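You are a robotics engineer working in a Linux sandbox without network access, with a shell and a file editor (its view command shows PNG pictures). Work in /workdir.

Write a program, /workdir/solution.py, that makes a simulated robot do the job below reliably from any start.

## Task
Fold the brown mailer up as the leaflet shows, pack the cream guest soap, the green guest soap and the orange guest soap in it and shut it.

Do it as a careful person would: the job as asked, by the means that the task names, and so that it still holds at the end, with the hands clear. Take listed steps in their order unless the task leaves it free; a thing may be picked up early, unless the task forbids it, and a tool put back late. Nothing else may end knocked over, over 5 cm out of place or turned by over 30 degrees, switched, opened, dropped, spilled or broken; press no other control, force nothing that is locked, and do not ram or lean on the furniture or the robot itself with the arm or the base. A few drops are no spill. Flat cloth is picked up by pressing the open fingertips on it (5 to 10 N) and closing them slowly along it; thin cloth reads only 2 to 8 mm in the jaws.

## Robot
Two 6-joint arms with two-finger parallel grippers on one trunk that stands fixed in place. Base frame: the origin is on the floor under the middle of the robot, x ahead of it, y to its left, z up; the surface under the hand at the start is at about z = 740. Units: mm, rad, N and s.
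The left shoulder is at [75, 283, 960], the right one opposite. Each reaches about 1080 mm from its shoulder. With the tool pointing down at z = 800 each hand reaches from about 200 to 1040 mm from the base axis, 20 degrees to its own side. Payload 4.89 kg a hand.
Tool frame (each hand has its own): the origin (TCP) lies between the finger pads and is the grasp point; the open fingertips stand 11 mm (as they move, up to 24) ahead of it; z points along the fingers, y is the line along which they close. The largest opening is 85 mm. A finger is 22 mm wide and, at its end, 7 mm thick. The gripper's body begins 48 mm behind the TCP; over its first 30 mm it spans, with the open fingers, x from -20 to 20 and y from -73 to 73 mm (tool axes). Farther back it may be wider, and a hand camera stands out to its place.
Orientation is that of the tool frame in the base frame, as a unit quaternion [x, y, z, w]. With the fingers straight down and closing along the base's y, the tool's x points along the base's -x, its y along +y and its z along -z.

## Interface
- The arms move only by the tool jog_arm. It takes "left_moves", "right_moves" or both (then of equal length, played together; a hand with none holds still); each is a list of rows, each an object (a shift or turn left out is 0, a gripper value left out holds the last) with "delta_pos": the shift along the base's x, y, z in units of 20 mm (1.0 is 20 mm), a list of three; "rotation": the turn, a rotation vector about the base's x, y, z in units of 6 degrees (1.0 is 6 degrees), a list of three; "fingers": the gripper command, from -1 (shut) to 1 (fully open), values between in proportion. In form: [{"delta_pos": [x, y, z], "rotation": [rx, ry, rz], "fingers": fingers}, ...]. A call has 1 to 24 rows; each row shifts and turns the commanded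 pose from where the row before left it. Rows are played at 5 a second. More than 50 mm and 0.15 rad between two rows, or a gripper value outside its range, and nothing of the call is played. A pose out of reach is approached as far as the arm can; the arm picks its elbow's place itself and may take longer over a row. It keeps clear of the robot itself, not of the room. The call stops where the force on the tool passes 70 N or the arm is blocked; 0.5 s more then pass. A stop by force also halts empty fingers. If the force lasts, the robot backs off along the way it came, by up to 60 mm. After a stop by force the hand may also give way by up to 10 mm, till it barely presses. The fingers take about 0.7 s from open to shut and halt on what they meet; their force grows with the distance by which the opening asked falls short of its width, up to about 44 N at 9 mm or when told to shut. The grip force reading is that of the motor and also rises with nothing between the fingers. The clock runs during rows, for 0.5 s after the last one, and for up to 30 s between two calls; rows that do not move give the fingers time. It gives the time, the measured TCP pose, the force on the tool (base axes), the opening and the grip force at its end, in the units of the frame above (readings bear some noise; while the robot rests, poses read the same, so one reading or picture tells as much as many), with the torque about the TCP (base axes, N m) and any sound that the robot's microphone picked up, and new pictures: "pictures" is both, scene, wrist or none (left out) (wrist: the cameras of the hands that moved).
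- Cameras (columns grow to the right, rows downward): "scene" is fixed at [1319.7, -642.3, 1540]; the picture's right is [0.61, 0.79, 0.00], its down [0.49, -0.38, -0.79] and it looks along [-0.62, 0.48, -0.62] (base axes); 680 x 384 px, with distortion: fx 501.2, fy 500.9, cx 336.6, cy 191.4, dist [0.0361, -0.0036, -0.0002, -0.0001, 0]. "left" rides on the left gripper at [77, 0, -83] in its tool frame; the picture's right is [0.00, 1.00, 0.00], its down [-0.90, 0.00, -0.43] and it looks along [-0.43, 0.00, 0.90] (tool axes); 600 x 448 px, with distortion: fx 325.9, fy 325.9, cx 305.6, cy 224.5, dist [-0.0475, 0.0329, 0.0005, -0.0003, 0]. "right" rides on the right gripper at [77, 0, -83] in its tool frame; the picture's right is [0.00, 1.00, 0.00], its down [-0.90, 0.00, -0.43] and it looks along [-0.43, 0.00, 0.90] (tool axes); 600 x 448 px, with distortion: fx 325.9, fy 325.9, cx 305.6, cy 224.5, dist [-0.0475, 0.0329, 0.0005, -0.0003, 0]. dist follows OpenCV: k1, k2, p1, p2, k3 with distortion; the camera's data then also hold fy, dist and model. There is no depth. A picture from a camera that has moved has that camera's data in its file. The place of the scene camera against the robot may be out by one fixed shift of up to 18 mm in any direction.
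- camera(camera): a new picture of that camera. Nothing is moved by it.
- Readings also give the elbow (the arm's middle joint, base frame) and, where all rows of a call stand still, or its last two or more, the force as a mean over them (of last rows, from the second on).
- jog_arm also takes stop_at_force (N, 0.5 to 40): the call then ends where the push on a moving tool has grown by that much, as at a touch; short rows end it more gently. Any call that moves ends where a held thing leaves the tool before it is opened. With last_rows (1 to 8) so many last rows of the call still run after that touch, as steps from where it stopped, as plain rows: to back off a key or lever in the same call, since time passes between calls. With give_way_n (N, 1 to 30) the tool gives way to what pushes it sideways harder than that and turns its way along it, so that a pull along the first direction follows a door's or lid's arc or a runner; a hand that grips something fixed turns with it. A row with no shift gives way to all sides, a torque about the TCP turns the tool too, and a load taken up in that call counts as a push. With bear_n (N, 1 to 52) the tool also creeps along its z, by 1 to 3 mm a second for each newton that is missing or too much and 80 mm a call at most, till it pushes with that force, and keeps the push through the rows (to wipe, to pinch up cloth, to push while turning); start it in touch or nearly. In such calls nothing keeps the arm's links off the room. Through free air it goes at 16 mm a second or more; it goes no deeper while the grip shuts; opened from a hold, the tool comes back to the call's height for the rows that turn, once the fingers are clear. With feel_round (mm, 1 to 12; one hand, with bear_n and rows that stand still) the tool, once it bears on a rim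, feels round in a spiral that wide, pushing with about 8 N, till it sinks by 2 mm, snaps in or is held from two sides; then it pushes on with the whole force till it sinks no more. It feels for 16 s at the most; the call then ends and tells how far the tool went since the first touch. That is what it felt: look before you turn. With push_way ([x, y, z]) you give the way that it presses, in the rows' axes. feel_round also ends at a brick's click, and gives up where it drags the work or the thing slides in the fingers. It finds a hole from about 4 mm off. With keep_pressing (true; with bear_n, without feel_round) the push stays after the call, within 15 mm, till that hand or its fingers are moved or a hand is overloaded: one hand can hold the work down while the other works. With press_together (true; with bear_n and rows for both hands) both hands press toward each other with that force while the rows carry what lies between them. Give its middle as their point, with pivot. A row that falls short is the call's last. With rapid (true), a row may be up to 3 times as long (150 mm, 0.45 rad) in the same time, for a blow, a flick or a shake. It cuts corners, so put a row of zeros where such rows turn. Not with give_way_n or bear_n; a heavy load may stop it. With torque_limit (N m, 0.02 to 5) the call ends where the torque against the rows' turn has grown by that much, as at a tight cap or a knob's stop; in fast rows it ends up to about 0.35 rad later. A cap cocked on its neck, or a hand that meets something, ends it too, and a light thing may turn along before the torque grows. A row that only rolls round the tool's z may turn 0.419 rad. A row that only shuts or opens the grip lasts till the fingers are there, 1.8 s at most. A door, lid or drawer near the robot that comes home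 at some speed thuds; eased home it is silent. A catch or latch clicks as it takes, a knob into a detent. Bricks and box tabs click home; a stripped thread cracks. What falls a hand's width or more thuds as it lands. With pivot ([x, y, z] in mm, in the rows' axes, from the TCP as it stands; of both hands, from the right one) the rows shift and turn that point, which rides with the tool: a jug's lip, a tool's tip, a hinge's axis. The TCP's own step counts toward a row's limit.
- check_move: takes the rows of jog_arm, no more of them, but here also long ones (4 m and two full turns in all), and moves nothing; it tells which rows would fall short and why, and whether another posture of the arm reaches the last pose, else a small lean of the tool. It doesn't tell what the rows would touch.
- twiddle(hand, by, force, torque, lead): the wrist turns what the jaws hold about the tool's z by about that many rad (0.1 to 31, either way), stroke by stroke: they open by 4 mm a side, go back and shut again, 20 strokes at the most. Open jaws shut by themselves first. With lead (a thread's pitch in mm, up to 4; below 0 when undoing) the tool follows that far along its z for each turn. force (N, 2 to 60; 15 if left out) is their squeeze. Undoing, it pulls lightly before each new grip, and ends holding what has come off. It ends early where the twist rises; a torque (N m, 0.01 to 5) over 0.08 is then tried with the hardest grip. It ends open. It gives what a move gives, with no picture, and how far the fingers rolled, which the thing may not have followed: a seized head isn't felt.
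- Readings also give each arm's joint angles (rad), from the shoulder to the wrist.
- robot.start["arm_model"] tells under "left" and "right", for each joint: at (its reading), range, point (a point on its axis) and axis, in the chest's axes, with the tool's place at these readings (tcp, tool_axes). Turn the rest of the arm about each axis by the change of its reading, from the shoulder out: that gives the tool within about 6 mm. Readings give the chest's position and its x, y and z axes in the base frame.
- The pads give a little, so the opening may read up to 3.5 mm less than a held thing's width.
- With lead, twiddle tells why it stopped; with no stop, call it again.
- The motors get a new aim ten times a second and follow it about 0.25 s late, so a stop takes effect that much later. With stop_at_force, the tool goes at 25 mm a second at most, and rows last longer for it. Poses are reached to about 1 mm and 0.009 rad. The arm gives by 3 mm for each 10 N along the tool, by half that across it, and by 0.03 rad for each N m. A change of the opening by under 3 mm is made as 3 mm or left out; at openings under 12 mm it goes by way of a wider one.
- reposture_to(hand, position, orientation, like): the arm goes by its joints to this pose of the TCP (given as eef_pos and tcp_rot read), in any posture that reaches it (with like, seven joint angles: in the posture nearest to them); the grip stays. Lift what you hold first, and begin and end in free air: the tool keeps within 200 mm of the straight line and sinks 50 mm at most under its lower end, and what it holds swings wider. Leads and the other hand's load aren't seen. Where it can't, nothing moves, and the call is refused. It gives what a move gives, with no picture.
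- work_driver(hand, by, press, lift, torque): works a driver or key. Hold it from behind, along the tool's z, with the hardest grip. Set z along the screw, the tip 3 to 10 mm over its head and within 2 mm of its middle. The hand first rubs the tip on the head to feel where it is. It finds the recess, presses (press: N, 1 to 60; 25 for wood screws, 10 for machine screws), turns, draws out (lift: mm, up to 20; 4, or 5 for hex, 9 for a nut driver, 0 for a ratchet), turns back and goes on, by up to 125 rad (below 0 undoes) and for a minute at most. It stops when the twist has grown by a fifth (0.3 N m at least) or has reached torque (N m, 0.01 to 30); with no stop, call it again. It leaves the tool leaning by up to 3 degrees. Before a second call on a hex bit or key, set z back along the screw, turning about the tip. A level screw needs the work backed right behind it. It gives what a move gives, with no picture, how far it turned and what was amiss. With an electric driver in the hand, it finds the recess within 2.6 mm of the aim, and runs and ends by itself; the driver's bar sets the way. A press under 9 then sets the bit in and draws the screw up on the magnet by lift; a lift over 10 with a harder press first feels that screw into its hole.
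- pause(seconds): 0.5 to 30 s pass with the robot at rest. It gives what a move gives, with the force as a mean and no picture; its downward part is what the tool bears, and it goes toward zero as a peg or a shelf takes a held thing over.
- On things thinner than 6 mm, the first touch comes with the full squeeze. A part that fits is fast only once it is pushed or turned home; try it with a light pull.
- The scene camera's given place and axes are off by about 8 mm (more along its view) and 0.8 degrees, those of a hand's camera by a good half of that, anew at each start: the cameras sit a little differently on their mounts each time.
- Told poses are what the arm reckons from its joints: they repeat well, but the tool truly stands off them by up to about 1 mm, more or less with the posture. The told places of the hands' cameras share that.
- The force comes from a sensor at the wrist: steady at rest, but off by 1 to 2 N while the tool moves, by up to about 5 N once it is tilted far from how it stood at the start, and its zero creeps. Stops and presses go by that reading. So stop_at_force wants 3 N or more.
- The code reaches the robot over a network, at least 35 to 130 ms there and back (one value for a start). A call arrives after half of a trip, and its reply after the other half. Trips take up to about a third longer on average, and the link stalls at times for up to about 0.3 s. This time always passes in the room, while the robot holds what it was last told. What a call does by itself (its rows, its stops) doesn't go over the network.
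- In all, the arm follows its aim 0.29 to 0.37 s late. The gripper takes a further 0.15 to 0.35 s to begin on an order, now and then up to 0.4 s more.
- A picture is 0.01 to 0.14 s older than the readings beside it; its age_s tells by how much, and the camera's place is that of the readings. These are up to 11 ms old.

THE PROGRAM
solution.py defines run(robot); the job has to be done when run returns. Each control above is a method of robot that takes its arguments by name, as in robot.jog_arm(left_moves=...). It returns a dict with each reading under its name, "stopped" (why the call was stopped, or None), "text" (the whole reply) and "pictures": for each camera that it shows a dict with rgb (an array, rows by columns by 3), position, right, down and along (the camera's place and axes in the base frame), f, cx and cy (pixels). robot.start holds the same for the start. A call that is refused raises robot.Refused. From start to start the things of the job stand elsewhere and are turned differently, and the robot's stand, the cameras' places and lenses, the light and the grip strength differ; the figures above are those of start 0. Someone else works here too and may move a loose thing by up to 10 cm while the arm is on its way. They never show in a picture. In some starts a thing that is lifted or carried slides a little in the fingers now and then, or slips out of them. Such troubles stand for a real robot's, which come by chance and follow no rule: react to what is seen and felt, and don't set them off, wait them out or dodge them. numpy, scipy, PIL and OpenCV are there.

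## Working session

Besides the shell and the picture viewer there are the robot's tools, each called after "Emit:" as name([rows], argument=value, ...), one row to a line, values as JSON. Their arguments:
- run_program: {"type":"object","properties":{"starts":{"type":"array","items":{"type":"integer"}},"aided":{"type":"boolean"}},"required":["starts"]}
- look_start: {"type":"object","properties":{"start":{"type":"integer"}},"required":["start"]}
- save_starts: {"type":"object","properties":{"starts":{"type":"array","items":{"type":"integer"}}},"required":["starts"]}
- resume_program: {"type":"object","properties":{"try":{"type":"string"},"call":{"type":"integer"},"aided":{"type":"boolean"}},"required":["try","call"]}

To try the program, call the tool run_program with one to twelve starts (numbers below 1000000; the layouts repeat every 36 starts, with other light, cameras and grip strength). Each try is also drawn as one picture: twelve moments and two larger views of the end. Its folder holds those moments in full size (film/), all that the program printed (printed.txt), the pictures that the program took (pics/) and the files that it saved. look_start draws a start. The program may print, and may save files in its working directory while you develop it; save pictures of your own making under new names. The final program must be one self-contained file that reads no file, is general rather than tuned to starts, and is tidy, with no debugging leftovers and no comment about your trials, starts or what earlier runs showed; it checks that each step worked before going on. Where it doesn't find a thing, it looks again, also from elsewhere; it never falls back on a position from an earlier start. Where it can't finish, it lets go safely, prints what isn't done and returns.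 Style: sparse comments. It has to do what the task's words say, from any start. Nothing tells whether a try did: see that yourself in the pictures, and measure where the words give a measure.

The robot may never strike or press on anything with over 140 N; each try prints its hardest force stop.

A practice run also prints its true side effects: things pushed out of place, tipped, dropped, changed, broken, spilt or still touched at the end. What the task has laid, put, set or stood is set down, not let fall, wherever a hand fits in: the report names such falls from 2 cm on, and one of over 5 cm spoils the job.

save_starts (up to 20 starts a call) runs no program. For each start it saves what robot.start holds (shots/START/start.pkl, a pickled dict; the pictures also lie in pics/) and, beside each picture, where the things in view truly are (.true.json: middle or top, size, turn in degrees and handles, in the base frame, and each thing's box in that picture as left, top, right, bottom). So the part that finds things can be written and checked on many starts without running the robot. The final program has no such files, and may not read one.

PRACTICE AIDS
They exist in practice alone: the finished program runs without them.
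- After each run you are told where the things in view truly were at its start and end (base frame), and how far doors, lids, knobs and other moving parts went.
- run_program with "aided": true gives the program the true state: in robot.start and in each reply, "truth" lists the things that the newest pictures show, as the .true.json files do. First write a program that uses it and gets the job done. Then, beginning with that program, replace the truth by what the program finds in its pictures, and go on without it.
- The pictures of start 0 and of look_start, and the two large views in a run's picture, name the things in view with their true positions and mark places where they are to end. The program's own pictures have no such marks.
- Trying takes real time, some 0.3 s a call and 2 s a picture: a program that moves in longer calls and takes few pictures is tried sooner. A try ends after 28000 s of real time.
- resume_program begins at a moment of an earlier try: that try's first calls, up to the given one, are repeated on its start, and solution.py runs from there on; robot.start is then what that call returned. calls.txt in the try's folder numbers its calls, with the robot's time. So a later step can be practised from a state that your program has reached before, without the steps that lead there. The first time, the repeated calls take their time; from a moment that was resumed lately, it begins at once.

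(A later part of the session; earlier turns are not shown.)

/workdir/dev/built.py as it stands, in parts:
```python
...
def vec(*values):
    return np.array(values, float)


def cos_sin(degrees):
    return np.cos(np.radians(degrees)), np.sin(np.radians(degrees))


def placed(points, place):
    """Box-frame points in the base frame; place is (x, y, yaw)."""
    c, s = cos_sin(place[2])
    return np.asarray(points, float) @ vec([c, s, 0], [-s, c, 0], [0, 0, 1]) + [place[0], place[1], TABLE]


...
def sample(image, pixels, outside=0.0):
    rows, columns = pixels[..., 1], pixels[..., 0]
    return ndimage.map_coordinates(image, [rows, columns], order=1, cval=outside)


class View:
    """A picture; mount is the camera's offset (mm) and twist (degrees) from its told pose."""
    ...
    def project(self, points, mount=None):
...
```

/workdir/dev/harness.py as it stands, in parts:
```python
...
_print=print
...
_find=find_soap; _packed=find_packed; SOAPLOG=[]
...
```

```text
truly, at the start (base frame, mm): brown mailer middle [740.0, -60.0, 741.0], turned 90.0 degrees; cream guest soap middle [869.0, 247.0, 755.0], turned 45.0 degrees; brown mailer inside top [736.0, -60.0, 743.0], turned 90.0 degrees; green guest soap middle [819.0, 301.0, 755.0], turned 40.0 degrees; orange guest soap middle [769.0, 355.0, 755.0], turned 44.0 degrees; brown mailer lid middle [576.0, -60.0, 741.0], turned to -0.0 degrees (shut 90.0, open 0.0); brown mailer left lid wing middle [574.0, -166.0, 741.0], turned to 0.0 degrees (shut 90.0, open 0.0); brown mailer tuck flap middle [498.0, -60.0, 741.0], turned to -0.0 degrees (shut 90.0, open 0.0); brown mailer back wall middle [657.0, -60.0, 741.0], turned to -0.0 degrees (shut 90.0, open 0.0); brown mailer left back ear middle [658.0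, -180.0, 741.0], turned to 0.0 degrees (shut 90.0, open 0.0); brown mailer right lid wing middle [574.0, 46.0, 741.0], turned to 0.0 degrees (shut 90.0, open 0.0); guest soap tray middle [819.0, 301.0, 746.0], turned 43.0 degrees; brown mailer right back ear middle [658.0, 60.0, 741.0], turned to 0.0 degrees (shut 90.0, open 0.0); brown mailer left outer wall middle [740.0, -185.0, 741.0], turned to -0.0 degrees (shut 90.0, open 0.0); brown mailer left wall top middle [740.0, -215.0, 741.0], turned to 0.0 degrees (shut 90.0, open 0.0); brown mailer left inner wall middle [740.0, -244.0, 741.0], turned to 0.0 degrees (shut 90.0, open 0.0)
truly, at the end (base frame, mm): brown mailer middle [369.0, 236.0, 741.0], turned 90.0 degrees; cream guest soap middle [869.0, 247.0, 755.0], turned 45.0 degrees; brown mailer inside top [365.0, 236.0, 743.0], turned 90.0 degrees; green guest soap middle [819.0, 301.0, 755.0], turned 40.0 degrees; orange guest soap middle [769.0, 355.0, 755.0], turned 44.0 degrees; brown mailer right inner wall middle [368.0, 420.0, 742.0], turned to 0.6 degrees (shut 90.0, open 0.0); brown mailer right front ear middle [431.0, 355.0, 766.0], turned to -12.6 degrees (shut 90.0, open 0.0); brown mailer right lid wing middle [306.0, 342.0, 851.0], turned to -0.7 degrees (shut 90.0, open 0.0); brown mailer right wall top middle [368.0, 391.0, 742.0], turned to -0.6 degrees (shut 90.0, open 0.0); brown mailer right outer wall middle [368.0, 361.0, 742.0], turned to 0.3 degrees (shut 90.0, open 0.0); brown mailer right back ear middle [306.0, 355.0, 767.0], turned to -11.5 degrees (shut 90.0, open 0.0); brown mailer left lid wing middle [307.0, 130.0, 851.0], turned to -1.3 degrees (shut 90.0, open 0.0); brown mailer tuck flap middle [313.0, 236.0, 925.0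], turned to 25.4 degrees (shut 90.0, open 0.0); brown mailer left wall top middle [369.0, 141.0, 795.0], turned to 80.7 degrees (shut 90.0, open 0.0); brown mailer lid middle [307.0, 236.0, 849.0], turned to -1.1 degrees (shut 90.0, open 0.0); brown mailer left front ear middle [402.0, 141.0, 768.0], turned to 89.5 degrees (shut 90.0, open 0.0)
truly, parts that move: brown mailer lid turns from 90 (shut) to 0 (open) degrees: -0 at the start, -1.3 to 9.3 on the way, -1.1 at the end; brown mailer left lid wing turns from 90 (shut) to 0 (open) degrees: 0 at the start, -1.4 to 0.1 on the way, -1.3 at the end; brown mailer tuck flap turns from 90 (shut) to 0 (open) degrees: -0 at the start, -0 to 89.9 on the way, 25.4 at the end; brown mailer back wall turns from 90 (shut) to 0 (open) degrees: -0 at the start, -0.1 to 147.5 on the way, 87.9 at the end; brown mailer left back ear turns from 90 (shut) to 0 (open) degrees: 0 at the start, -27.5 to 153.9 on the way, 89.5 at the end; brown mailer right lid wing turns from 90 (shut) to 0 (open) degrees: 0 at the start, -11.9 to 1.2 on the way, -0.7 at the end; brown mailer right back ear turns from 90 (shut) to 0 (open) degrees: 0 at the start, -27.5 to 0.6 on the way, -11.5 at the end; brown mailer left outer wall turns from 90 (shut) to 0 (open) degrees: -0 at the start, -0.1 to 90.5 on the way, 89.5 at the end
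Stopped at rolling the right wall: it did not come out right in five attempts. Not done: rolling the right wall, making room on the left, folding the left ears in, rolling the left wall, making room for packing, packing the cream soap, packing the green soap, packing the orange soap, folding the left wing, folding the right wing, shutting the lid.

start 1010: the program ran to its end; ended at 1084 s after 407 calls; force stops 0; side effects: none; picture: runs/075_start1010/film.png
truly, at the start (base frame, mm): brown mailer middle [890.0, -160.0, 741.0], turned 90.0 degrees; cream guest soap middle [783.0, 165.0, 755.0], turned -26.0 degrees; brown mailer inside top [886.0, -160.0, 743.0], turned 90.0 degrees; green guest soap middle [818.0, 230.0, 755.0], turned -31.0 degrees; orange guest soap middle [852.0, 296.0, 755.0], turned -27.0 degrees; brown mailer tuck flap middle [648.0, -160.0, 741.0], turned to -0.0 degrees (shut 90.0, open 0.0); brown mailer lid middle [725.0, -160.0, 741.0], turned to -0.0 degrees (shut 90.0, open 0.0); brown mailer right lid wing middle [724.0, -54.0, 741.0], turned to 0.0 degrees (shut 90.0, open 0.0); brown mailer left lid wing middle [724.0, -266.0, 741.0], turned to 0.0 degrees (shut 90.0, open 0.0); guest soap tray middle [818.0, 230.0, 746.0], turned -28.0 degrees; brown mailer back wall middle [807.0, -160.0, 741.0], turned to -0.0 degrees (shut 90.0, open 0.0); brown mailer right back ear middle [808.0, -41.0, 741.0], turned to 0.0 degrees (shut 90.0, open 0.0); brown mailer left back ear middle [808.0, -280.0, 741.0], turned to 0.0 degrees (shut 90.0, open 0.0)
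truly, at the end (base frame, mm): brown mailer middle [546.0, 5.0, 741.0], turned 92.0 degrees; cream guest soap middle [547.0, -48.0, 754.0], turned -177.0 degrees; brown mailer inside top [542.0, 5.0, 743.0], turned 92.0 degrees; green guest soap middle [542.0, 57.0, 754.0], turned -178.0 degrees; orange guest soap middle [543.0, 3.0, 754.0], turned -177.0 degrees; brown mailer left wall top middle [550.0, -90.0, 794.0], turned to 94.8 degrees (shut 90.0, open 0.0); brown mailer left outer wall middle [550.0, -93.0, 768.0], turned to 89.5 degrees (shut 90.0, open 0.0); brown mailer left lid wing middle [550.0, -83.0, 773.0], turned to 87.7 degrees (shut 90.0, open 0.0); brown mailer left inner wall middle [550.0, -87.0, 768.0], turned to 85.4 degrees (shut 90.0, open 0.0); mailer leaflet middle [629.0, -599.0, 873.0], turned 88.0 degrees; brown mailer lid middle [546.0, 5.0, 792.0], turned to 91.4 degrees (shut 90.0, open 0.0)
truly, parts that move: brown mailer tuck flap turns from 90 (shut) to 0 (open) degrees: -0 at the start, -0 to 110.6 on the way, 88 at the end; brown mailer lid turns from 90 (shut) to 0 (open) degrees: -0 at the start, -1.4 to 91.4 on the way, 91.4 at the end; brown mailer right lid wing turns from 90 (shut) to 0 (open) degrees: 0 at the start, -14.4 to 141.4 on the way, 88.8 at the end; brown mailer left lid wing turns from 90 (shut) to 0 (open) degrees: 0 at the start, -2.7 to 141.4 on the way, 87.7 at the end; brown mailer back wall turns from 90 (shut) to 0 (open) degrees: -0 at the start, -0.1 to 148.2 on the way, 91 at the end; brown mailer right back ear turns from 90 (shut) to 0 (open) degrees: 0 at the start, -28.1 to 153 on the way, 89.5 at the end; brown mailer left back ear turns from 90 (shut) to 0 (open) degrees: 0 at the start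, -28.1 to 151.4 on the way, 89.5 at the end; brown mailer left outer wall turns from 90 (shut) to 0 (open) degrees: -0 at the start, -0.1 to 90.5 on the way, 89.5 at the end
The mailer is folded, holds the three soaps and is shut.

start 1011: the program ran to its end; ended at 1111 s after 412 calls; force stops 0; side effects: none; picture: runs/075_start1011/film.png
truly, at the start (base frame, mm): brown mailer middle [790.0, -60.0, 741.0], turned 90.0 degrees; cream guest soap middle [869.0, 333.0, 755.0], turned 122.0 degrees; brown mailer inside top [786.0, -60.0, 743.0], turned 90.0 degrees; green guest soap middle [805.0, 295.0, 755.0], turned 117.0 degrees; orange guest soap middle [741.0, 258.0, 755.0], turned 121.0 degrees; brown mailer tuck flap middle [548.0, -60.0, 741.0], turned to -0.0 degrees (shut 90.0, open 0.0); brown mailer left lid wing middle [624.0, -166.0, 741.0], turned to 0.0 degrees (shut 90.0, open 0.0); brown mailer lid middle [626.0, -60.0, 741.0], turned to -0.0 degrees (shut 90.0, open 0.0); brown mailer left back ear middle [708.0, -180.0, 741.0], turned to 0.0 degrees (shut 90.0, open 0.0); brown mailer back wall middle [707.0, -60.0, 741.0], turned to -0.0 degrees (shut 90.0, open 0.0); brown mailer right lid wing middle [624.0, 46.0, 741.0], turned to 0.0 degrees (shut 90.0, open 0.0); guest soap tray middle [805.0, 295.0, 746.0], turned 120.0 degrees; brown mailer right back ear middle [708.0, 59.0, 741.0], turned to 0.0 degrees (shut 90.0, open 0.0); brown mailer left outer wall middle [790.0, -185.0, 741.0], turned to -0.0 degrees (shut 90.0, open 0.0); brown mailer left wall top middle [790.0, -215.0, 741.0], turned to 0.0 degrees (shut 90.0, open 0.0); brown mailer left inner wall middle [790.0, -244.0, 741.0], turned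 to 0.0 degrees (shut 90.0, open 0.0)
truly, at the end (base frame, mm): brown mailer middle [413.0, -21.0, 741.0], turned 90.0 degrees; cream guest soap middle [409.0, -79.0, 754.0], turned 0.0 degrees; brown mailer inside top [409.0, -21.0, 743.0], turned 90.0 degrees; green guest soap middle [409.0, 33.0, 754.0], turned 2.0 degrees; orange guest soap middle [411.0, -23.0, 754.0], turned -2.0 degrees; mailer leaflet middle [540.0, -490.0, 873.0], turned 90.0 degrees; brown mailer left wall top middle [414.0, -117.0, 794.0], turned to 93.6 degrees (shut 90.0, open 0.0); brown mailer left outer wall middle [414.0, -120.0, 768.0], turned to 89.5 degrees (shut 90.0, open 0.0); brown mailer left lid wing middle [414.0, -109.0, 773.0], turned to 88.8 degrees (shut 90.0, open 0.0); brown mailer left inner wall middle [414.0, -113.0, 768.0], turned to 85.6 degrees (shut 90.0, open 0.0); brown mailer lid middle [413.0, -21.0, 792.0], turned to 91.2 degrees (shut 90.0, open 0.0)
truly, parts that move: brown mailer tuck flap turns from 90 (shut) to 0 (open) degrees: -0 at the start, -0 to 119.5 on the way, 88.3 at the end; brown mailer left lid wing turns from 90 (shut) to 0 (open) degrees: 0 at the start, -3.3 to 142.1 on the way, 88.8 at the end; brown mailer lid turns from 90 (shut) to 0 (open) degrees: -0 at the start, -1.4 to 91.2 on the way, 91.2 at the end; brown mailer left back ear turns from 90 (shut) to 0 (open) degrees: 0 at the start, -26.9 to 153.9 on the way, 89.5 at the end; brown mailer back wall turns from 90 (shut) to 0 (open) degrees: -0 at the start, -0.1 to 147.3 on the way, 91.2 at the end; brown mailer right lid wing turns from 90 (shut) to 0 (open) degrees: 0 at the start, -12.1 to 145.2 on the way, 88.8 at the end; brown mailer right back ear turns from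 90 (shut) to 0 (open) degrees: 0 at the start, -26.9 to 152.3 on the way, 89.5 at the end; brown mailer left outer wall turns from 90 (shut) to 0 (open) degrees: -0 at the start, -0.1 to 90.5 on the way, 89.5 at the end
The mailer is folded, holds the three soaps and is shut.
```

```bash
cd /workdir; ls runs/075_start1008 runs/075_start1008/pics | head -80; tail -60 runs/075_start1008/calls.txt | cut -c1-200
```

```text
runs/075_start1008:
calls.txt
film
film.png
pics
printed.txt
solution.py

runs/075_start1008/pics:
000_left.json
000_left.png
000_right.json
000_right.png
000_scene.json
000_scene.png
005_right.json
005_right.png
007_right.json
007_right.png
012_right.json
012_right.png
015_right.json
015_right.png
016_left.json
016_left.png
020_right.json
020_right.png
026_right.json
026_right.png
056_left.json
056_left.png
058_left.json
058_left.png
062_left.json
062_left.png
084_right.json
084_right.png
087_right.json
087_right.png
120_right.json
120_right.png
122_right.json
122_right.png
141_right.json
141_right.png
143_right.json
143_right.png
155_right.json
155_right.png
157_right.json
157_right.png
184_right.json
184_right.png
186_right.json
186_right.png
241_right.json
241_right.png
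243_right.json
243_right.png
253_right.json
253_right.png
255_right.json
255_right.png
277_right.json
277_right.png
279_right.json
279_right.png
324_right.json
324_right.png
326_right.json
326_right.png
330_left.json
330_left.png
332_left.json
332_left.png
334_left.json
334_left.png
336_left.json
336_left.png
338_left.json
261 702.6 s pause
262 703.5 s jog_arm
263 705.2 s jog_arm
264 707.1 s jog_arm
265 708.6 s jog_arm
266 710.3 s jog_arm
267 712.4 s jog_arm
268 714.2 s jog_arm
269 716.8 s jog_arm
270 718.5 s jog_arm
271 720.1 s jog_arm
272 725.6 s jog_arm
273 727.1 s jog_arm
274 731.6 s jog_arm
275 736.0 s jog_arm
276 736.0 s camera
277 739.2 s jog_arm
278 739.2 s camera
279 743.7 s jog_arm
280 751.3 s jog_arm
281 751.4 s camera
282 756.1 s jog_arm
283 756.2 s camera
284 759.0 s jog_arm
285 759.0 s camera
286 762.4 s jog_arm
287 762.5 s camera
288 766.6 s jog_arm
289 766.7 s camera
290 770.1 s jog_arm
291 772.4 s jog_arm
292 772.5 s camera
293 774.1 s jog_arm
294 777.8 s jog_arm
295 779.3 s jog_arm
296 783.2 s jog_arm
297 785.5 s jog_arm
298 787.4 s jog_arm
299 790.8 s jog_arm
300 792.3 s jog_arm
301 793.6 s jog_arm
302 794.7 s jog_arm
303 796.2 s jog_arm
304 801.7 s jog_arm
305 804.0 s jog_arm
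306 804.0 s camera
307 807.6 s jog_arm
308 807.7 s camera
309 812.2 s jog_arm
310 812.3 s camera
311 817.1 s jog_arm
312 817.2 s camera
313 820.8 s jog_arm
314 820.8 s camera
315 824.2 s jog_arm
316 824.3 s camera
317 827.9 s jog_arm
318 828.0 s camera
319 829.7 s jog_arm
320 831.0 s jog_arm
```

View /workdir/runs/075_start1008/film.png

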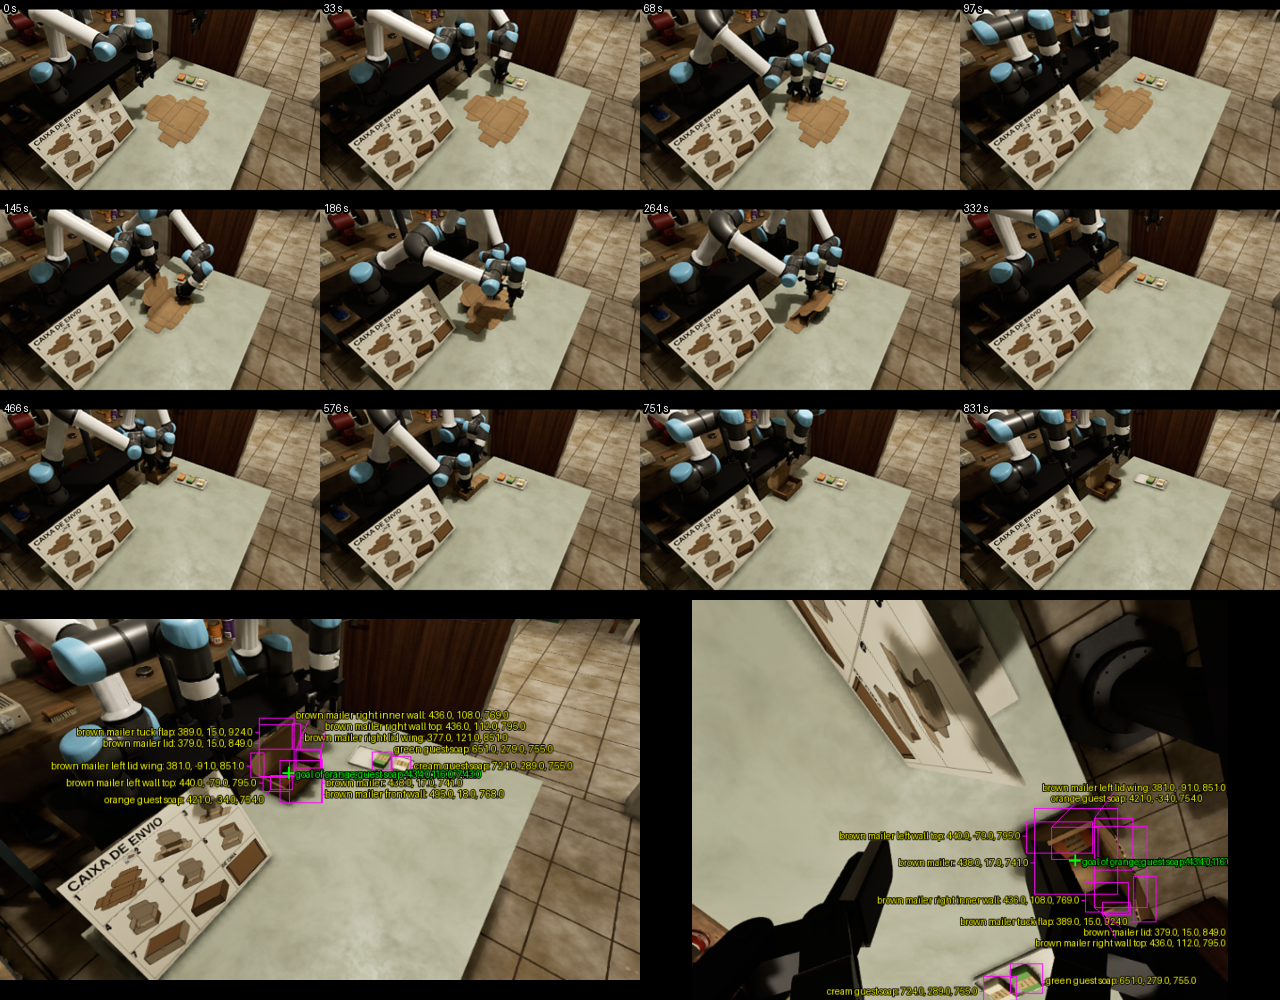

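View /workdir/runs/075_start1009/film.png

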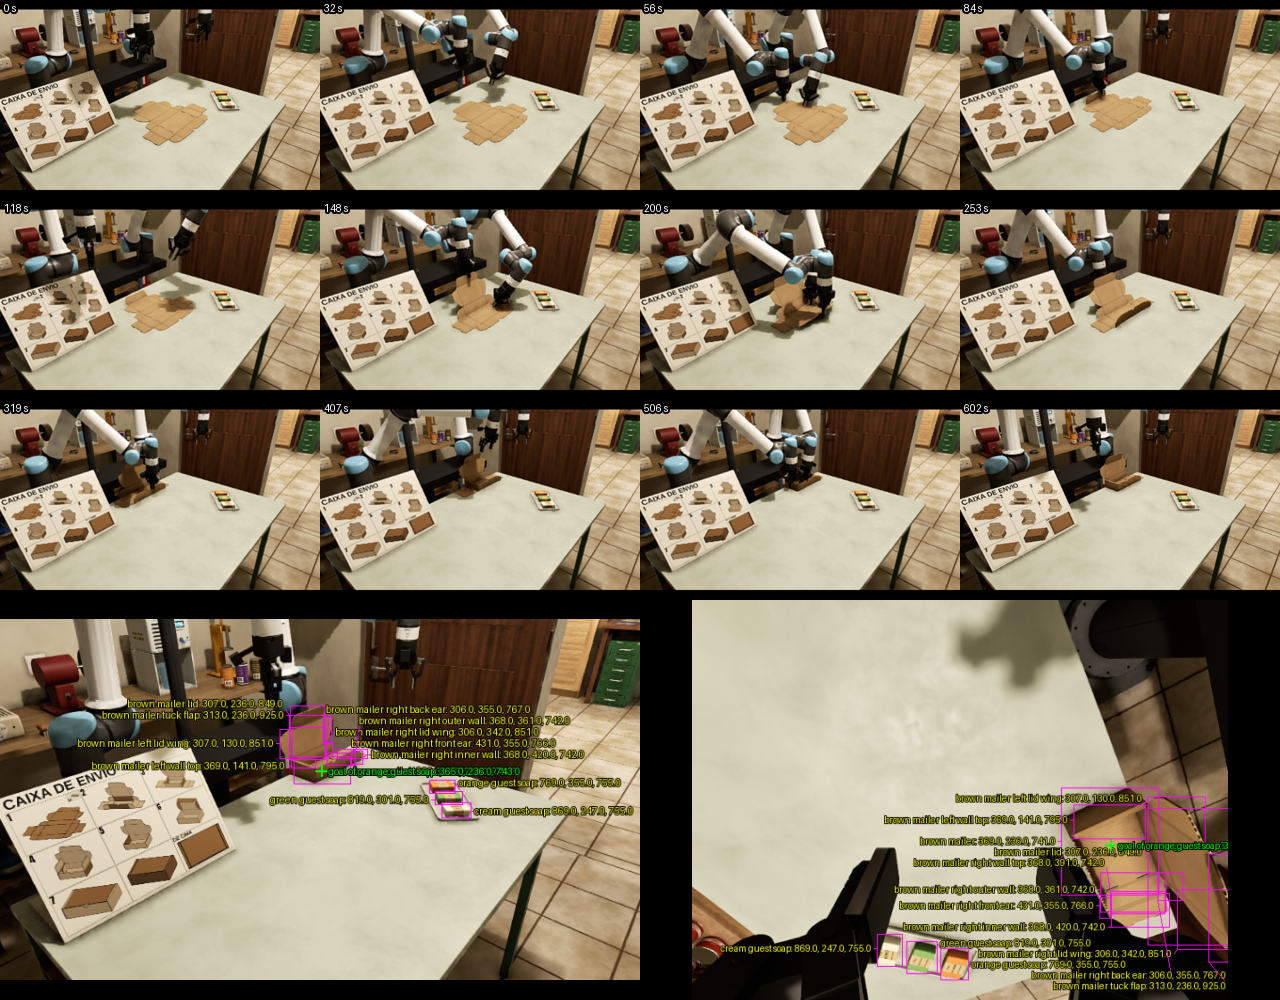

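```bash
cd /workdir; cat dev/mont.py; ls runs/075_start1008/pics/*.png | tail -16; ls runs/075_start1009/pics/*.png | tail -14; tail -50 runs/075_start1009/calls.txt | tr '\n' ';'; cat runs/075_start1008/pics/330_left.json
```

```text
import sys,cv2,numpy as np
def mont(ims,out,cols=3,scale=1):
    ims=[cv2.imread(i) if isinstance(i,str) else i for i in ims]
    h=max(i.shape[0] for i in ims); w=max(i.shape[1] for i in ims); rows=-(-len(ims)//cols)
    M=np.zeros((rows*h,cols*w,3),np.uint8)
    for k,i in enumerate(ims): M[k//cols*h:k//cols*h+i.shape[0],k%cols*w:k%cols*w+i.shape[1]]=i
    cv2.imwrite(out,cv2.resize(M,None,fx=scale,fy=scale,interpolation=cv2.INTER_AREA))
if __name__=='__main__': mont(sys.argv[3:],sys.argv[1],int(sys.argv[2]))
runs/075_start1008/pics/279_right.png
runs/075_start1008/pics/324_right.png
runs/075_start1008/pics/326_right.png
runs/075_start1008/pics/330_left.png
runs/075_start1008/pics/332_left.png
runs/075_start1008/pics/334_left.png
runs/075_start1008/pics/336_left.png
runs/075_start1008/pics/338_left.png
runs/075_start1008/pics/341_left.png
runs/075_start1008/pics/356_left.png
runs/075_start1008/pics/358_left.png
runs/075_start1008/pics/360_left.png
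runs/075_start1008/pics/362_left.png
runs/075_start1008/pics/364_left.png
runs/075_start1008/pics/366_left.png
runs/075_start1008/pics/368_left.png
runs/075_start1009/pics/155_right.png
runs/075_start1009/pics/157_right.png
runs/075_start1009/pics/183_right.png
runs/075_start1009/pics/185_right.png
runs/075_start1009/pics/238_right.png
runs/075_start1009/pics/240_right.png
runs/075_start1009/pics/243_right.png
runs/075_start1009/pics/245_right.png
runs/075_start1009/pics/248_right.png
runs/075_start1009/pics/252_right.png
runs/075_start1009/pics/255_right.png
runs/075_start1009/pics/257_right.png
runs/075_start1009/pics/260_right.png
runs/075_start1009/pics/262_right.png
173 479.1 s pause;174 480.6 s jog_arm;175 481.8 s jog_arm;176 483.4 s jog_arm;177 486.3 s jog_arm;178 489.1 s jog_arm;179 495.8 s pause;180 496.7 s jog_arm;181 498.5 s jog_arm;182 500.6 s jog_arm;183 502.2 s jog_arm;184 504.0 s jog_arm;185 506.2 s jog_arm;186 508.8 s jog_arm;187 511.4 s jog_arm;188 513.2 s jog_arm;189 515.0 s jog_arm;190 520.6 s jog_arm;191 522.0 s jog_arm;192 523.1 s jog_arm;193 524.7 s jog_arm;194 529.1 s jog_arm;195 534.4 s jog_arm;196 534.5 s camera;197 537.7 s jog_arm;198 537.9 s camera;199 542.6 s jog_arm;200 547.9 s jog_arm;201 548.0 s camera;202 551.2 s jog_arm;203 551.3 s camera;204 556.2 s jog_arm;205 561.5 s jog_arm;206 561.6 s camera;207 564.8 s jog_arm;208 566.0 s jog_arm;209 566.1 s camera;210 571.0 s jog_arm;211 576.3 s jog_arm;212 576.5 s camera;213 579.7 s jog_arm;214 579.8 s camera;215 584.6 s jog_arm;216 590.0 s jog_arm;217 590.1 s camera;218 593.3 s jog_arm;219 593.4 s camera;220 598.2 s jog_arm;221 600.5 s jog_arm;222 601.9 s jog_arm;{"position": [451.2, 20.6, 1106.1], "right": [-0.0575, 0.9983, -0.0065], "down": [0.9839, 0.0579, 0.169], "along": [0.1691, 0.0033, -0.9856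], "f": 325.9, "cx": 305.6, "cy": 224.5, "fy": 325.9, "dist": [-0.0475, 0.0329, 0.0005, -0.0003, 0], "model": "radial", "age_s": 0.031}
```

```bash
cd /workdir; P=runs/075_start1008/pics; python3 dev/mont.py v/a.png 3 $P/330_left.png $P/332_left.png $P/334_left.png $P/336_left.png $P/338_left.png $P/341_left.png $P/356_left.png $P/358_left.png $P/360_left.png; P=runs/075_start1009/pics; python3 dev/mont.py v/b.png 2 $P/238_right.png $P/240_right.png $P/260_right.png $P/262_right.png
```

```text
(no output)
```

View /workdir/v/a.png

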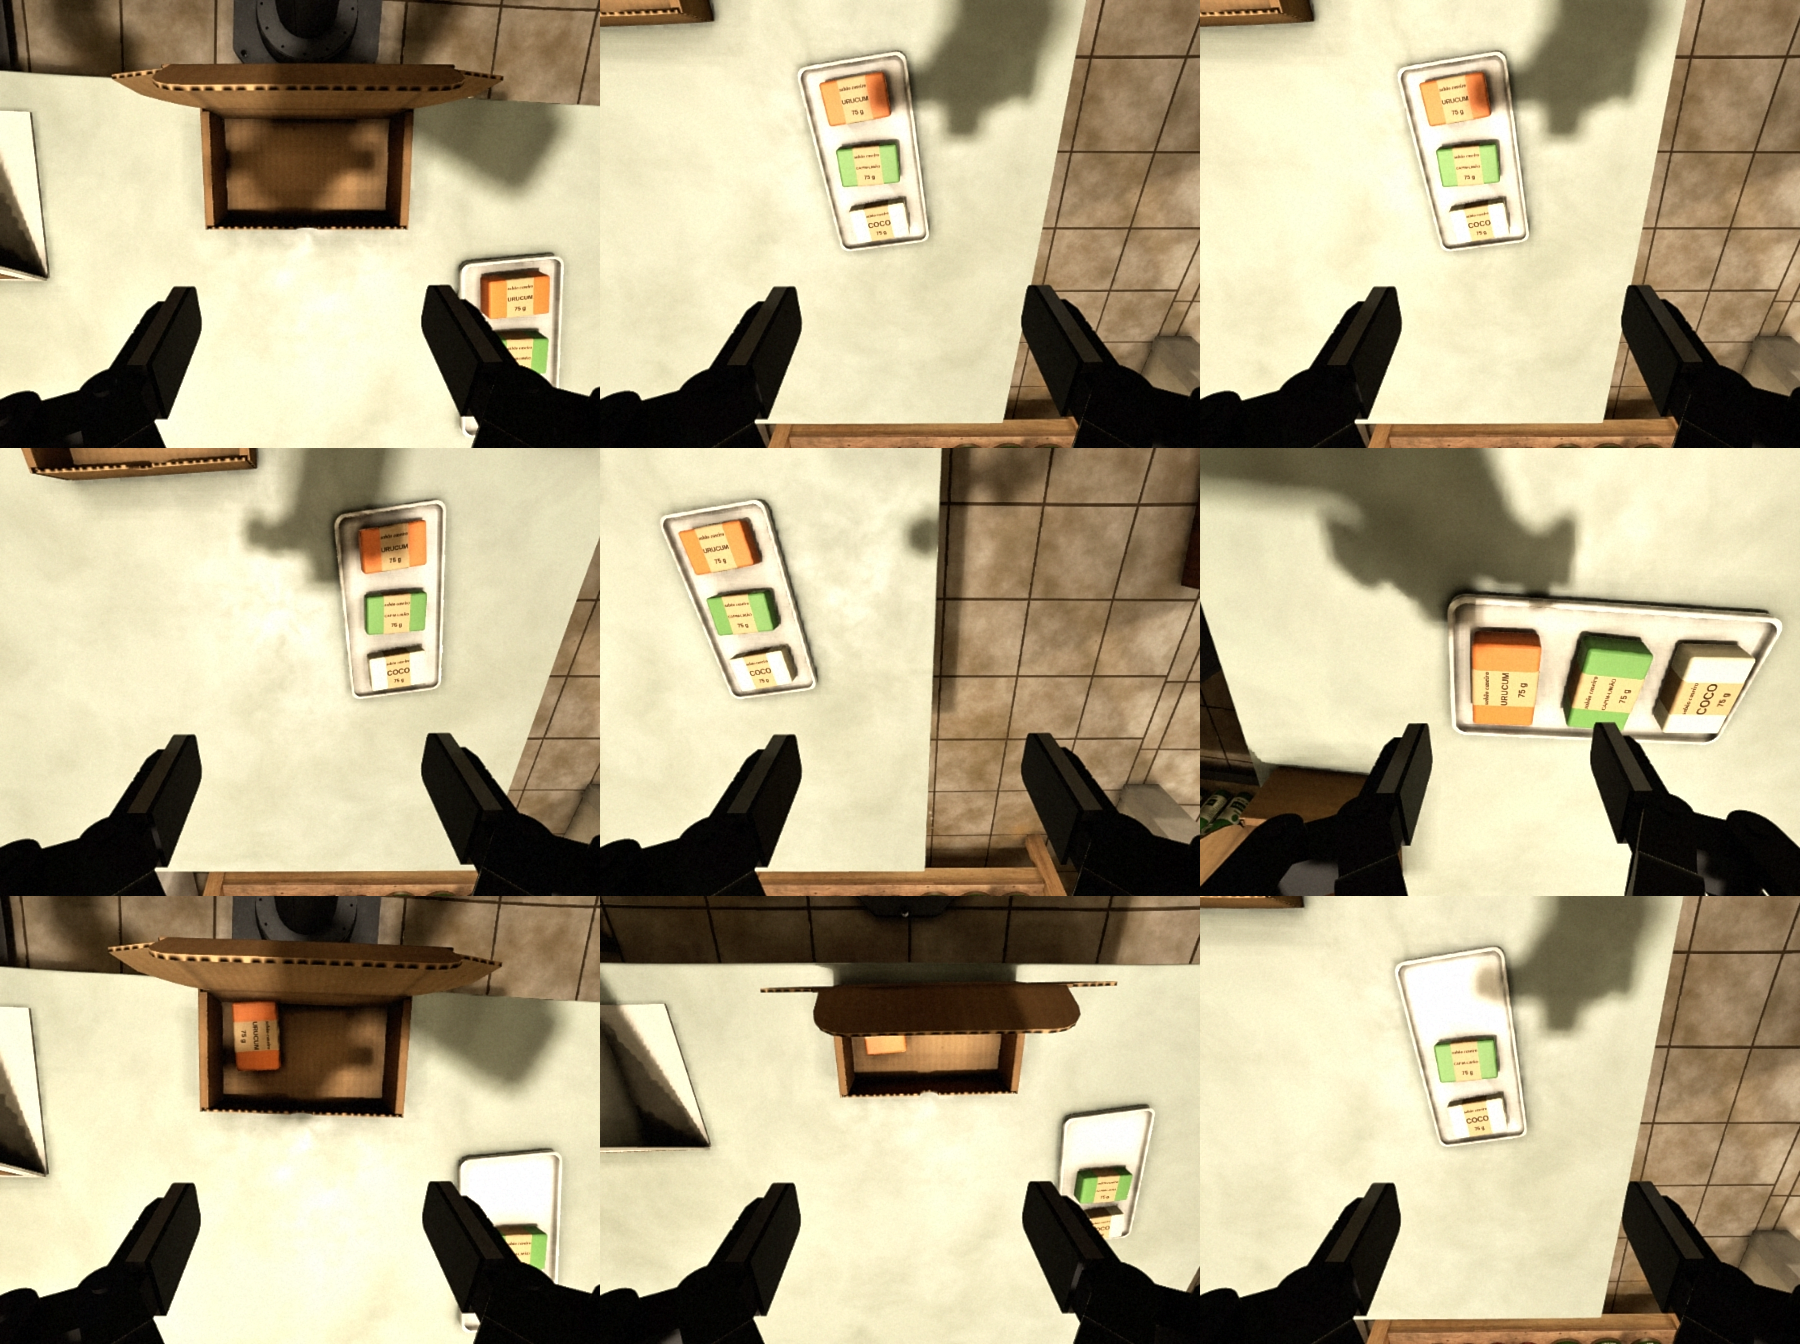

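View /workdir/v/b.png

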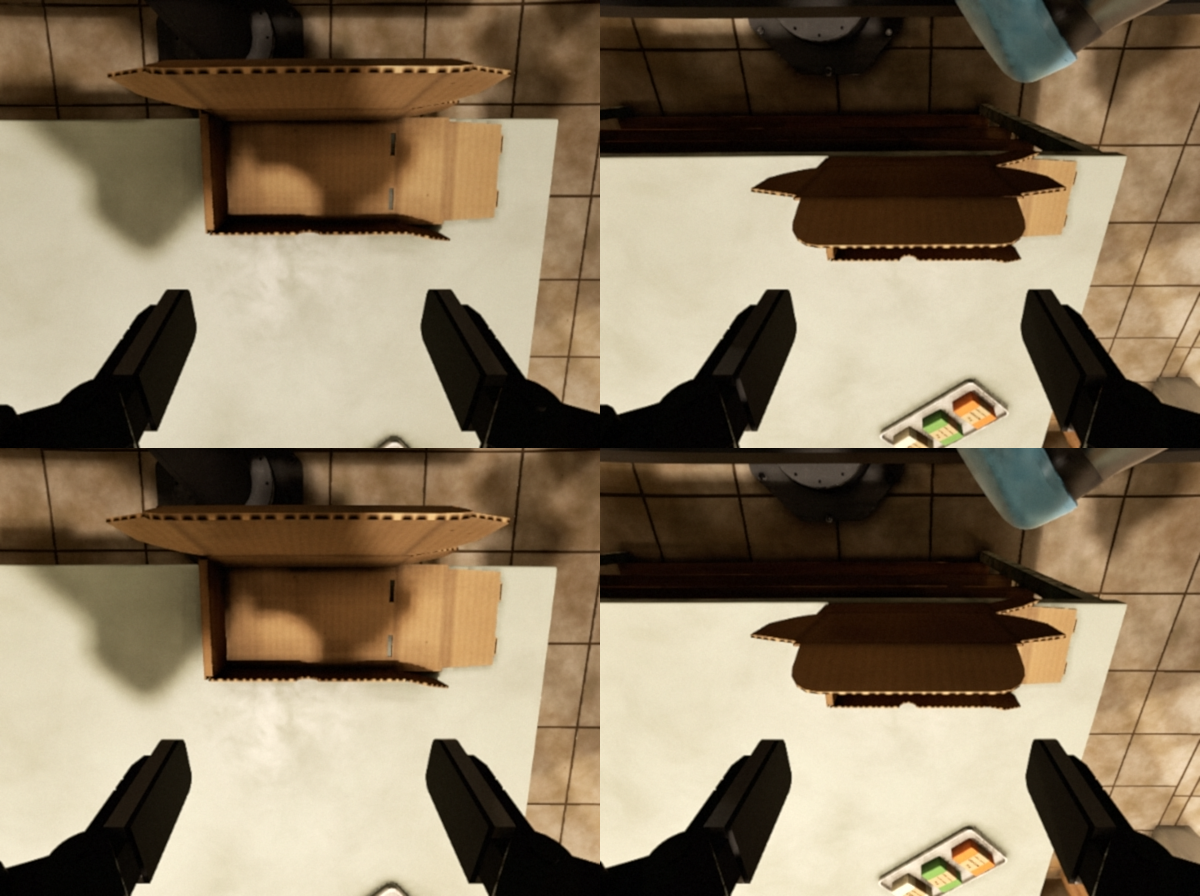

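```bash
cd /workdir; ls shots | wc -l; ls shots | tr '\n' ' '; cat dev/soap_test.py; cat dev/soap_log_test.py; cat > dev/pic.py <<'E'
exec(open('/workdir/dev/harness.py').read())
from PIL import Image
def pic(path):
    d=json.load(open(path[:-4]+'.json')); d['rgb']=np.array(Image.open(path).convert('RGB')); return View(d,np.zeros(6))
E
cat > /tmp/t.py <<'E'
exec(open('/workdir/dev/pic.py').read())
T=dict(cream=(724,289),green=(651,279),orange=(578,268))
for n in (332,336,338,341,360):
    v=pic(f'/workdir/runs/075_start1008/pics/{n}_left.png')
    white = np.percentile(v.rgb[(v.lit > 0) & (v.brown < v.table + 0.03)], 75, axis=0)
    _print(n,'white',white,'table',round(v.table,3))
    for c in T:
        s,p=_find(v,c,vec(651,279),240 if n!=341 else 130); yaw=dict(cream=100,green=95,orange=99)[c]; cs=vec(*cos_sin(yaw))
        col=lambda d,e=0:np.array([sample(v.rgb[...,i],v.project(vec([*(T[c]+d*cs+e*vec(-cs[1],cs[0])),767])))[0] for i in range(3)])
        _print('  ',c,round(s,2),p,'ends',col(26),col(-26),'band',col(13,17),'tray',col(0,35))
v=pic('/workdir/runs/075_start1009/pics/260_right.png'); place=vec(369,236,0)
_print(v.table)
for d in range(100,230,8):
    px=v.project(placed([[0,-d,0]],place)); _print(d,np.array([sample(v.rgb[...,i],px)[0] for i in range(3)]),sample(v.brown,px).round(3)*100)
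for d in range(100,230,16):
    px=v.project(placed([[0,d,0]],place)); _print(d,np.array([sample(v.rgb[...,i],px)[0] for i in range(3)]),sample(v.brown,px).round(3)*100)
E
dev/py /tmp/t.py
```

```text
36
0 1 10 11 12 13 14 15 16 17 18 19 2 20 21 22 23 24 25 26 27 28 29 3 30 31 32 33 34 35 4 5 6 7 8 9 exec(open('/workdir/dev/harness.py').read())
np.set_printoptions(precision=2)
st={c:[] for c in list(SOAPS)+['band']}; t0=time.time(); ims=[]
for k in range(36):
    S=pickle.load(open(f'shots/{k}/start.pkl','rb')); T={}
    for f in glob.glob(f'shots/{k}/pics/*.true.json'):
        J=json.load(open(f)); J=J if isinstance(J,list) else J.get('things',J)
        for t in J: T[t['name']]=t
    v=View(S['pictures']['left'],np.zeros(6)); o=[]
    pale=v.rgb[(v.lit>0)&(v.brown<v.table+.03)]; W=np.percentile(pale,75,axis=0)
    for c in sys.argv[1:]:
        t=T[c+' guest soap']; sc,p=find_soap(v,c,vec(*T['green guest soap']['centre'][:2])+[-40,-60],260)
        e=p-[*t['centre'][:2],t['yaw']]; e[2]=(e[2]+90)%180-90
        o.append(f'{sc:.2f}'+('!' if np.hypot(*e[:2])>22 or abs(e[2])>8 else ' ')+f'({e[0]:.0f},{e[1]:.0f},{e[2]:.0f})')
        v2=View(S['pictures']['left'],np.zeros(6)); px=v.project(placed([(a,b,h) for a in(-40,40) for b in(-28,28) for h in(3,26)],p))
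        m=np.zeros(v.brown.shape,np.uint8); cv2.fillConvexPoly(m,cv2.convexHull(px.astype(np.int32)),1); v2.rgb[m>0]=W*[.95,.9,.95]
        s2,p2=find_soap(v2,c,vec(*T['green guest soap']['centre'][:2])+[-40,-60],260); o.append(f'/{s2:.2f}')
        if c=='cream':
            xs,ys=p2[0]+np.arange(-60,60,1.),p2[1]+np.arange(-60,60,1.); ims.append(np.dstack([v2.from_above(v2.rgb[...,c],xs,ys,26) for c in(2,1,0)]).astype(np.uint8))
        if 0:
            for n,pts in ((c,[(26,0,25),(-26,0,25)]),('band',[(13,15,25),(-13,-15,25)])):
                px=v.project(placed(pts,p)); r,g,b=[sample(v.rgb[...,i],px).mean()/W[i] for i in range(3)]; st[n].append((r-b,g-(r+b)/2))
    print(k,*o,end=' | ' if k%2==0 else '\n')
from mont import mont; mont(ims,'v/m2.png',12)
print(time.time()-t0)
exec(open('/workdir/dev/harness.py').read())
R={}
for f in sorted(glob.glob(f'/workdir/dev/data/soap{sys.argv[1] if len(sys.argv)>1 else ""}*.pkl')):
  for e in pickle.load(open(f,'rb')):
    T=e['truth']; e.setdefault('boxed',e['span']==70)
    if T is None or 'place' not in e: continue
    v=View(*e['view']); sc,p=_packed(v,e['colour'],e['place']) if e['boxed'] else _find(v,e['colour'],e['centre'],e['span'])
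    there=np.abs(T[:2]-e['centre']).max()<e['span']+(0 if e['boxed'] else 5)
    d=np.linalg.norm(p[:2]-T[:2]); a=abs((p[2]-T[3]+90)%180-90)
    R.setdefault((e['span'],e['colour'],there),[]).append(f'{sc:.2f}'+(f'[{d:.0f},{a:.0f}]' if there and (d>4 or a>5) else ''))
for k in sorted(R): print(k,*R[k])
332 white [251.4 243.  205. ] table 0.066
   cream 0.4 [728. 287. -84.] ends [255.  254.9 249.5] [254.6 254.5 253.6] band [250.6 229.9 173.9] tray [253.2 246.6 218. ]
   green 0.68 [653. 278. -84.] ends [193.5 227.2 135.7] [201.8 239.3 143.6] band [238.1 222.3 148.7] tray [254.6 243.4 211.7]
   orange 0.65 [581. 269. -78.] ends [164.9  81.5  35.9] [253.6 196.7 112.6] band [245.1 194.9 127.4] tray [232.8 228.3 203.4]
336 white [249.8 241.2 203. ] table 0.066
   cream 0.41 [725. 287. -78.] ends [254.9 254.8 237.3] [253.3 253.2 245.7] band [253.8 245.  202.8] tray [221.6 203.1 172.9]
   green 0.72 [653. 275. -84.] ends [162.8 205.5 108. ] [178.8 221.9 121.7] band [184.9 199.8 111. ] tray [252.7 237.8 206.1]
   orange 0.67 [581. 266. -78.] ends [254.3 167.3  86.7] [150.7  67.6  23.4] band [211.1 123.4  64.3] tray [215.4 195.2 167.7]
338 white [252.  243.6 205.4] table 0.067
   cream 0.48 [578. 296. -78.] ends [253.3 252.9 249.1] [254.5 253.7 253.7] band [235.5 209.4 149.9] tray [253.8 235.5 202.8]
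   green 0.72 [656. 278. -84.] ends [187.  226.4 128. ] [172.2 218.9 113.2] band [234.7 208.7 140.5] tray [244.5 222.5 189.5]
   orange 0.69 [581. 269. -78.] ends [252.8 185.4  97.8] [254.3 180.4  88. ] band [237.2 200.2 133.8] tray [189.9 181.1 150.9]
341 white [253.7 247.2 207.7] table 0.066
   cream 0.42 [725. 287. -78.] ends [254.1 254.1 240. ] [254.7 254.1 247.8] band [251.  238.8 175.3] tray [43.4 30.3 13.6]
   green 0.63 [651. 277. -86.] ends [177.4 222.8 117.4] [170.6 216.4 115.3] band [229.4 238.6 149.4] tray [253.4 239.4 204.1]
   orange 0.72 [579. 267. -82.] ends [254.5 184.   95. ] [253.9 180.3  84. ] band [254.  211.6 130.1] tray [250.5 249.2 221.7]
360 white [252.9 245.  206.9] table 0.065
   cream 0.4 [728. 290. -78.] ends [254.6 254.4 250.9] [253.4 252.9 252.4] band [249.4 230.4 170.3] tray [254.1 248.8 219.2]
   green 0.67 [653. 278. -84.] ends [197.  230.8 139.5] [202.  236.8 142.4] band [242.  221.3 149.2] tray [252.4 253.4 241.4]
   orange 0.13 [719. 308. -66.] ends [235.1 214.4 175.6] [254.6 254.7 254.8] band [255.  255.  254.9] tray [233.6 227.8 203.9]
0.058025252
100 [42.6 18.9  4.7] [44.]
108 [83.6 51.2 23.2] [33.9]
116 [73.2 57.7 34.4] [21.]
124 [88.1 77.7 53.2] [14.6]
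132 [97.6 86.8 58.9] [14.7]
140 [109.8  98.4  69.5] [13.5]
148 [109.4  98.8  68.8] [13.7]
156 [110.8  99.8  69.3] [13.9]
164 [114.9 104.1  72.7] [13.5]
172 [115.1 104.1  72.8] [13.5]
180 [117.5 106.   75. ] [13.3]
188 [119.5 107.8  77.1] [13.1]
196 [119.1 108.1  76.5] [13.1]
204 [118.8 107.7  76.3] [13.2]
212 [119.9 108.5  77.2] [13.1]
220 [117.3 107.   76.5] [12.7]
228 [120.1 110.6  79.2] [12.4]
100 [132.2  89.3  50. ] [28.2]
116 [198.4 148.4  91.9] [23.2]
132 [216.  169.4 109.1] [20.8]
148 [216.2 168.6 109.9] [20.7]
164 [190.8 142.1  90.3] [22.7]
180 [212.6 164.1 104.2] [21.6]
196 [208.4 159.9 102.3] [21.6]
212 [206.4 157.9 100.8] [21.8]
228 [224.1 214.3 184.9] [6.1]
```

Emit:
save_starts(starts=[300,301,302,303,304,305,306,307,308,309,310,311,312,313,314,315,316,317,318,319])

```text
shots/300: start.pkl, pics/000_scene.true.json, pics/000_right.true.json, pics/000_left.true.json
shots/301: start.pkl, pics/000_scene.true.json, pics/000_right.true.json, pics/000_left.true.json
shots/302: start.pkl, pics/000_scene.true.json, pics/000_right.true.json, pics/000_left.true.json
shots/303: start.pkl, pics/000_scene.true.json, pics/000_right.true.json, pics/000_left.true.json
shots/304: start.pkl, pics/000_scene.true.json, pics/000_right.true.json, pics/000_left.true.json
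shots/305: start.pkl, pics/000_scene.true.json, pics/000_right.true.json, pics/000_left.true.json
shots/306: start.pkl, pics/000_scene.true.json, pics/000_right.true.json, pics/000_left.true.json
shots/307: start.pkl, pics/000_scene.true.json, pics/000_right.true.json, pics/000_left.true.json
shots/308: start.pkl, pics/000_scene.true.json, pics/000_right.true.json, pics/000_left.true.json
shots/309: start.pkl, pics/000_scene.true.json, pics/000_right.true.json, pics/000_left.true.json
shots/310: start.pkl, pics/000_scene.true.json, pics/000_right.true.json, pics/000_left.true.json
shots/311: start.pkl, pics/000_scene.true.json, pics/000_right.true.json, pics/000_left.true.json
shots/312: start.pkl, pics/000_scene.true.json, pics/000_right.true.json, pics/000_left.true.json
shots/313: start.pkl, pics/000_scene.true.json, pics/000_right.true.json, pics/000_left.true.json
shots/314: start.pkl, pics/000_scene.true.json, pics/000_right.true.json, pics/000_left.true.json
shots/315: start.pkl, pics/000_scene.true.json, pics/000_right.true.json, pics/000_left.true.json
shots/316: start.pkl, pics/000_scene.true.json, pics/000_right.true.json, pics/000_left.true.json
shots/317: start.pkl, pics/000_scene.true.json, pics/000_right.true.json, pics/000_left.true.json
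shots/318: start.pkl, pics/000_scene.true.json, pics/000_right.true.json, pics/000_left.true.json
shots/319: start.pkl, pics/000_scene.true.json, pics/000_right.true.json, pics/000_left.true.json
```

```bash
cd /workdir; ls dev/data | grep -c soap; ls dev/data | grep -vc soap; du -sh dev/data; nproc; free -g | head -2; cat dev/py
```

```text
72
97
3.1G	dev/data
2
               total        used        free      shared  buff/cache   available
Mem:               3           0           3           0           0           3
#!/bin/bash
cd /workdir; f=$1; python3 -c "import sys; sys.path.insert(0,'dev'); sys.argv=sys.argv[1:]; __name__='__main__'; exec(open('$f').read())" "$@"
```

Emit:
save_starts(starts=[320,321,322,323,324,325,326,327,328,329,330,331,332,333,334,335,336,337,338,339])

```text
shots/320: start.pkl, pics/000_scene.true.json, pics/000_right.true.json, pics/000_left.true.json
shots/321: start.pkl, pics/000_scene.true.json, pics/000_right.true.json, pics/000_left.true.json
shots/322: start.pkl, pics/000_scene.true.json, pics/000_right.true.json, pics/000_left.true.json
shots/323: start.pkl, pics/000_scene.true.json, pics/000_right.true.json, pics/000_left.true.json
shots/324: start.pkl, pics/000_scene.true.json, pics/000_right.true.json, pics/000_left.true.json
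shots/325: start.pkl, pics/000_scene.true.json, pics/000_right.true.json, pics/000_left.true.json
shots/326: start.pkl, pics/000_scene.true.json, pics/000_right.true.json, pics/000_left.true.json
shots/327: start.pkl, pics/000_scene.true.json, pics/000_right.true.json, pics/000_left.true.json
shots/328: start.pkl, pics/000_scene.true.json, pics/000_right.true.json, pics/000_left.true.json
shots/329: start.pkl, pics/000_scene.true.json, pics/000_right.true.json, pics/000_left.true.json
shots/330: start.pkl, pics/000_scene.true.json, pics/000_right.true.json, pics/000_left.true.json
shots/331: start.pkl, pics/000_scene.true.json, pics/000_right.true.json, pics/000_left.true.json
shots/332: start.pkl, pics/000_scene.true.json, pics/000_right.true.json, pics/000_left.true.json
shots/333: start.pkl, pics/000_scene.true.json, pics/000_right.true.json, pics/000_left.true.json
shots/334: start.pkl, pics/000_scene.true.json, pics/000_right.true.json, pics/000_left.true.json
shots/335: start.pkl, pics/000_scene.true.json, pics/000_right.true.json, pics/000_left.true.json
shots/336: start.pkl, pics/000_scene.true.json, pics/000_right.true.json, pics/000_left.true.json
shots/337: start.pkl, pics/000_scene.true.json, pics/000_right.true.json, pics/000_left.true.json
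shots/338: start.pkl, pics/000_scene.true.json, pics/000_right.true.json, pics/000_left.true.json
shots/339: start.pkl, pics/000_scene.true.json, pics/000_right.true.json, pics/000_left.true.json
```

Emit:
save_starts(starts=[340,341,342,343,344,345,346,347,348,349,350,351,352,353,354,355,356,357,358,359])

```text
shots/340: start.pkl, pics/000_scene.true.json, pics/000_right.true.json, pics/000_left.true.json
shots/341: start.pkl, pics/000_scene.true.json, pics/000_right.true.json, pics/000_left.true.json
shots/342: start.pkl, pics/000_scene.true.json, pics/000_right.true.json, pics/000_left.true.json
shots/343: start.pkl, pics/000_scene.true.json, pics/000_right.true.json, pics/000_left.true.json
shots/344: start.pkl, pics/000_scene.true.json, pics/000_right.true.json, pics/000_left.true.json
shots/345: start.pkl, pics/000_scene.true.json, pics/000_right.true.json, pics/000_left.true.json
shots/346: start.pkl, pics/000_scene.true.json, pics/000_right.true.json, pics/000_left.true.json
shots/347: start.pkl, pics/000_scene.true.json, pics/000_right.true.json, pics/000_left.true.json
shots/348: start.pkl, pics/000_scene.true.json, pics/000_right.true.json, pics/000_left.true.json
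shots/349: start.pkl, pics/000_scene.true.json, pics/000_right.true.json, pics/000_left.true.json
shots/350: start.pkl, pics/000_scene.true.json, pics/000_right.true.json, pics/000_left.true.json
shots/351: start.pkl, pics/000_scene.true.json, pics/000_right.true.json, pics/000_left.true.json
shots/352: start.pkl, pics/000_scene.true.json, pics/000_right.true.json, pics/000_left.true.json
shots/353: start.pkl, pics/000_scene.true.json, pics/000_right.true.json, pics/000_left.true.json
shots/354: start.pkl, pics/000_scene.true.json, pics/000_right.true.json, pics/000_left.true.json
shots/355: start.pkl, pics/000_scene.true.json, pics/000_right.true.json, pics/000_left.true.json
shots/356: start.pkl, pics/000_scene.true.json, pics/000_right.true.json, pics/000_left.true.json
shots/357: start.pkl, pics/000_scene.true.json, pics/000_right.true.json, pics/000_left.true.json
shots/358: start.pkl, pics/000_scene.true.json, pics/000_right.true.json, pics/000_left.true.json
shots/359: start.pkl, pics/000_scene.true.json, pics/000_right.true.json, pics/000_left.true.json
```

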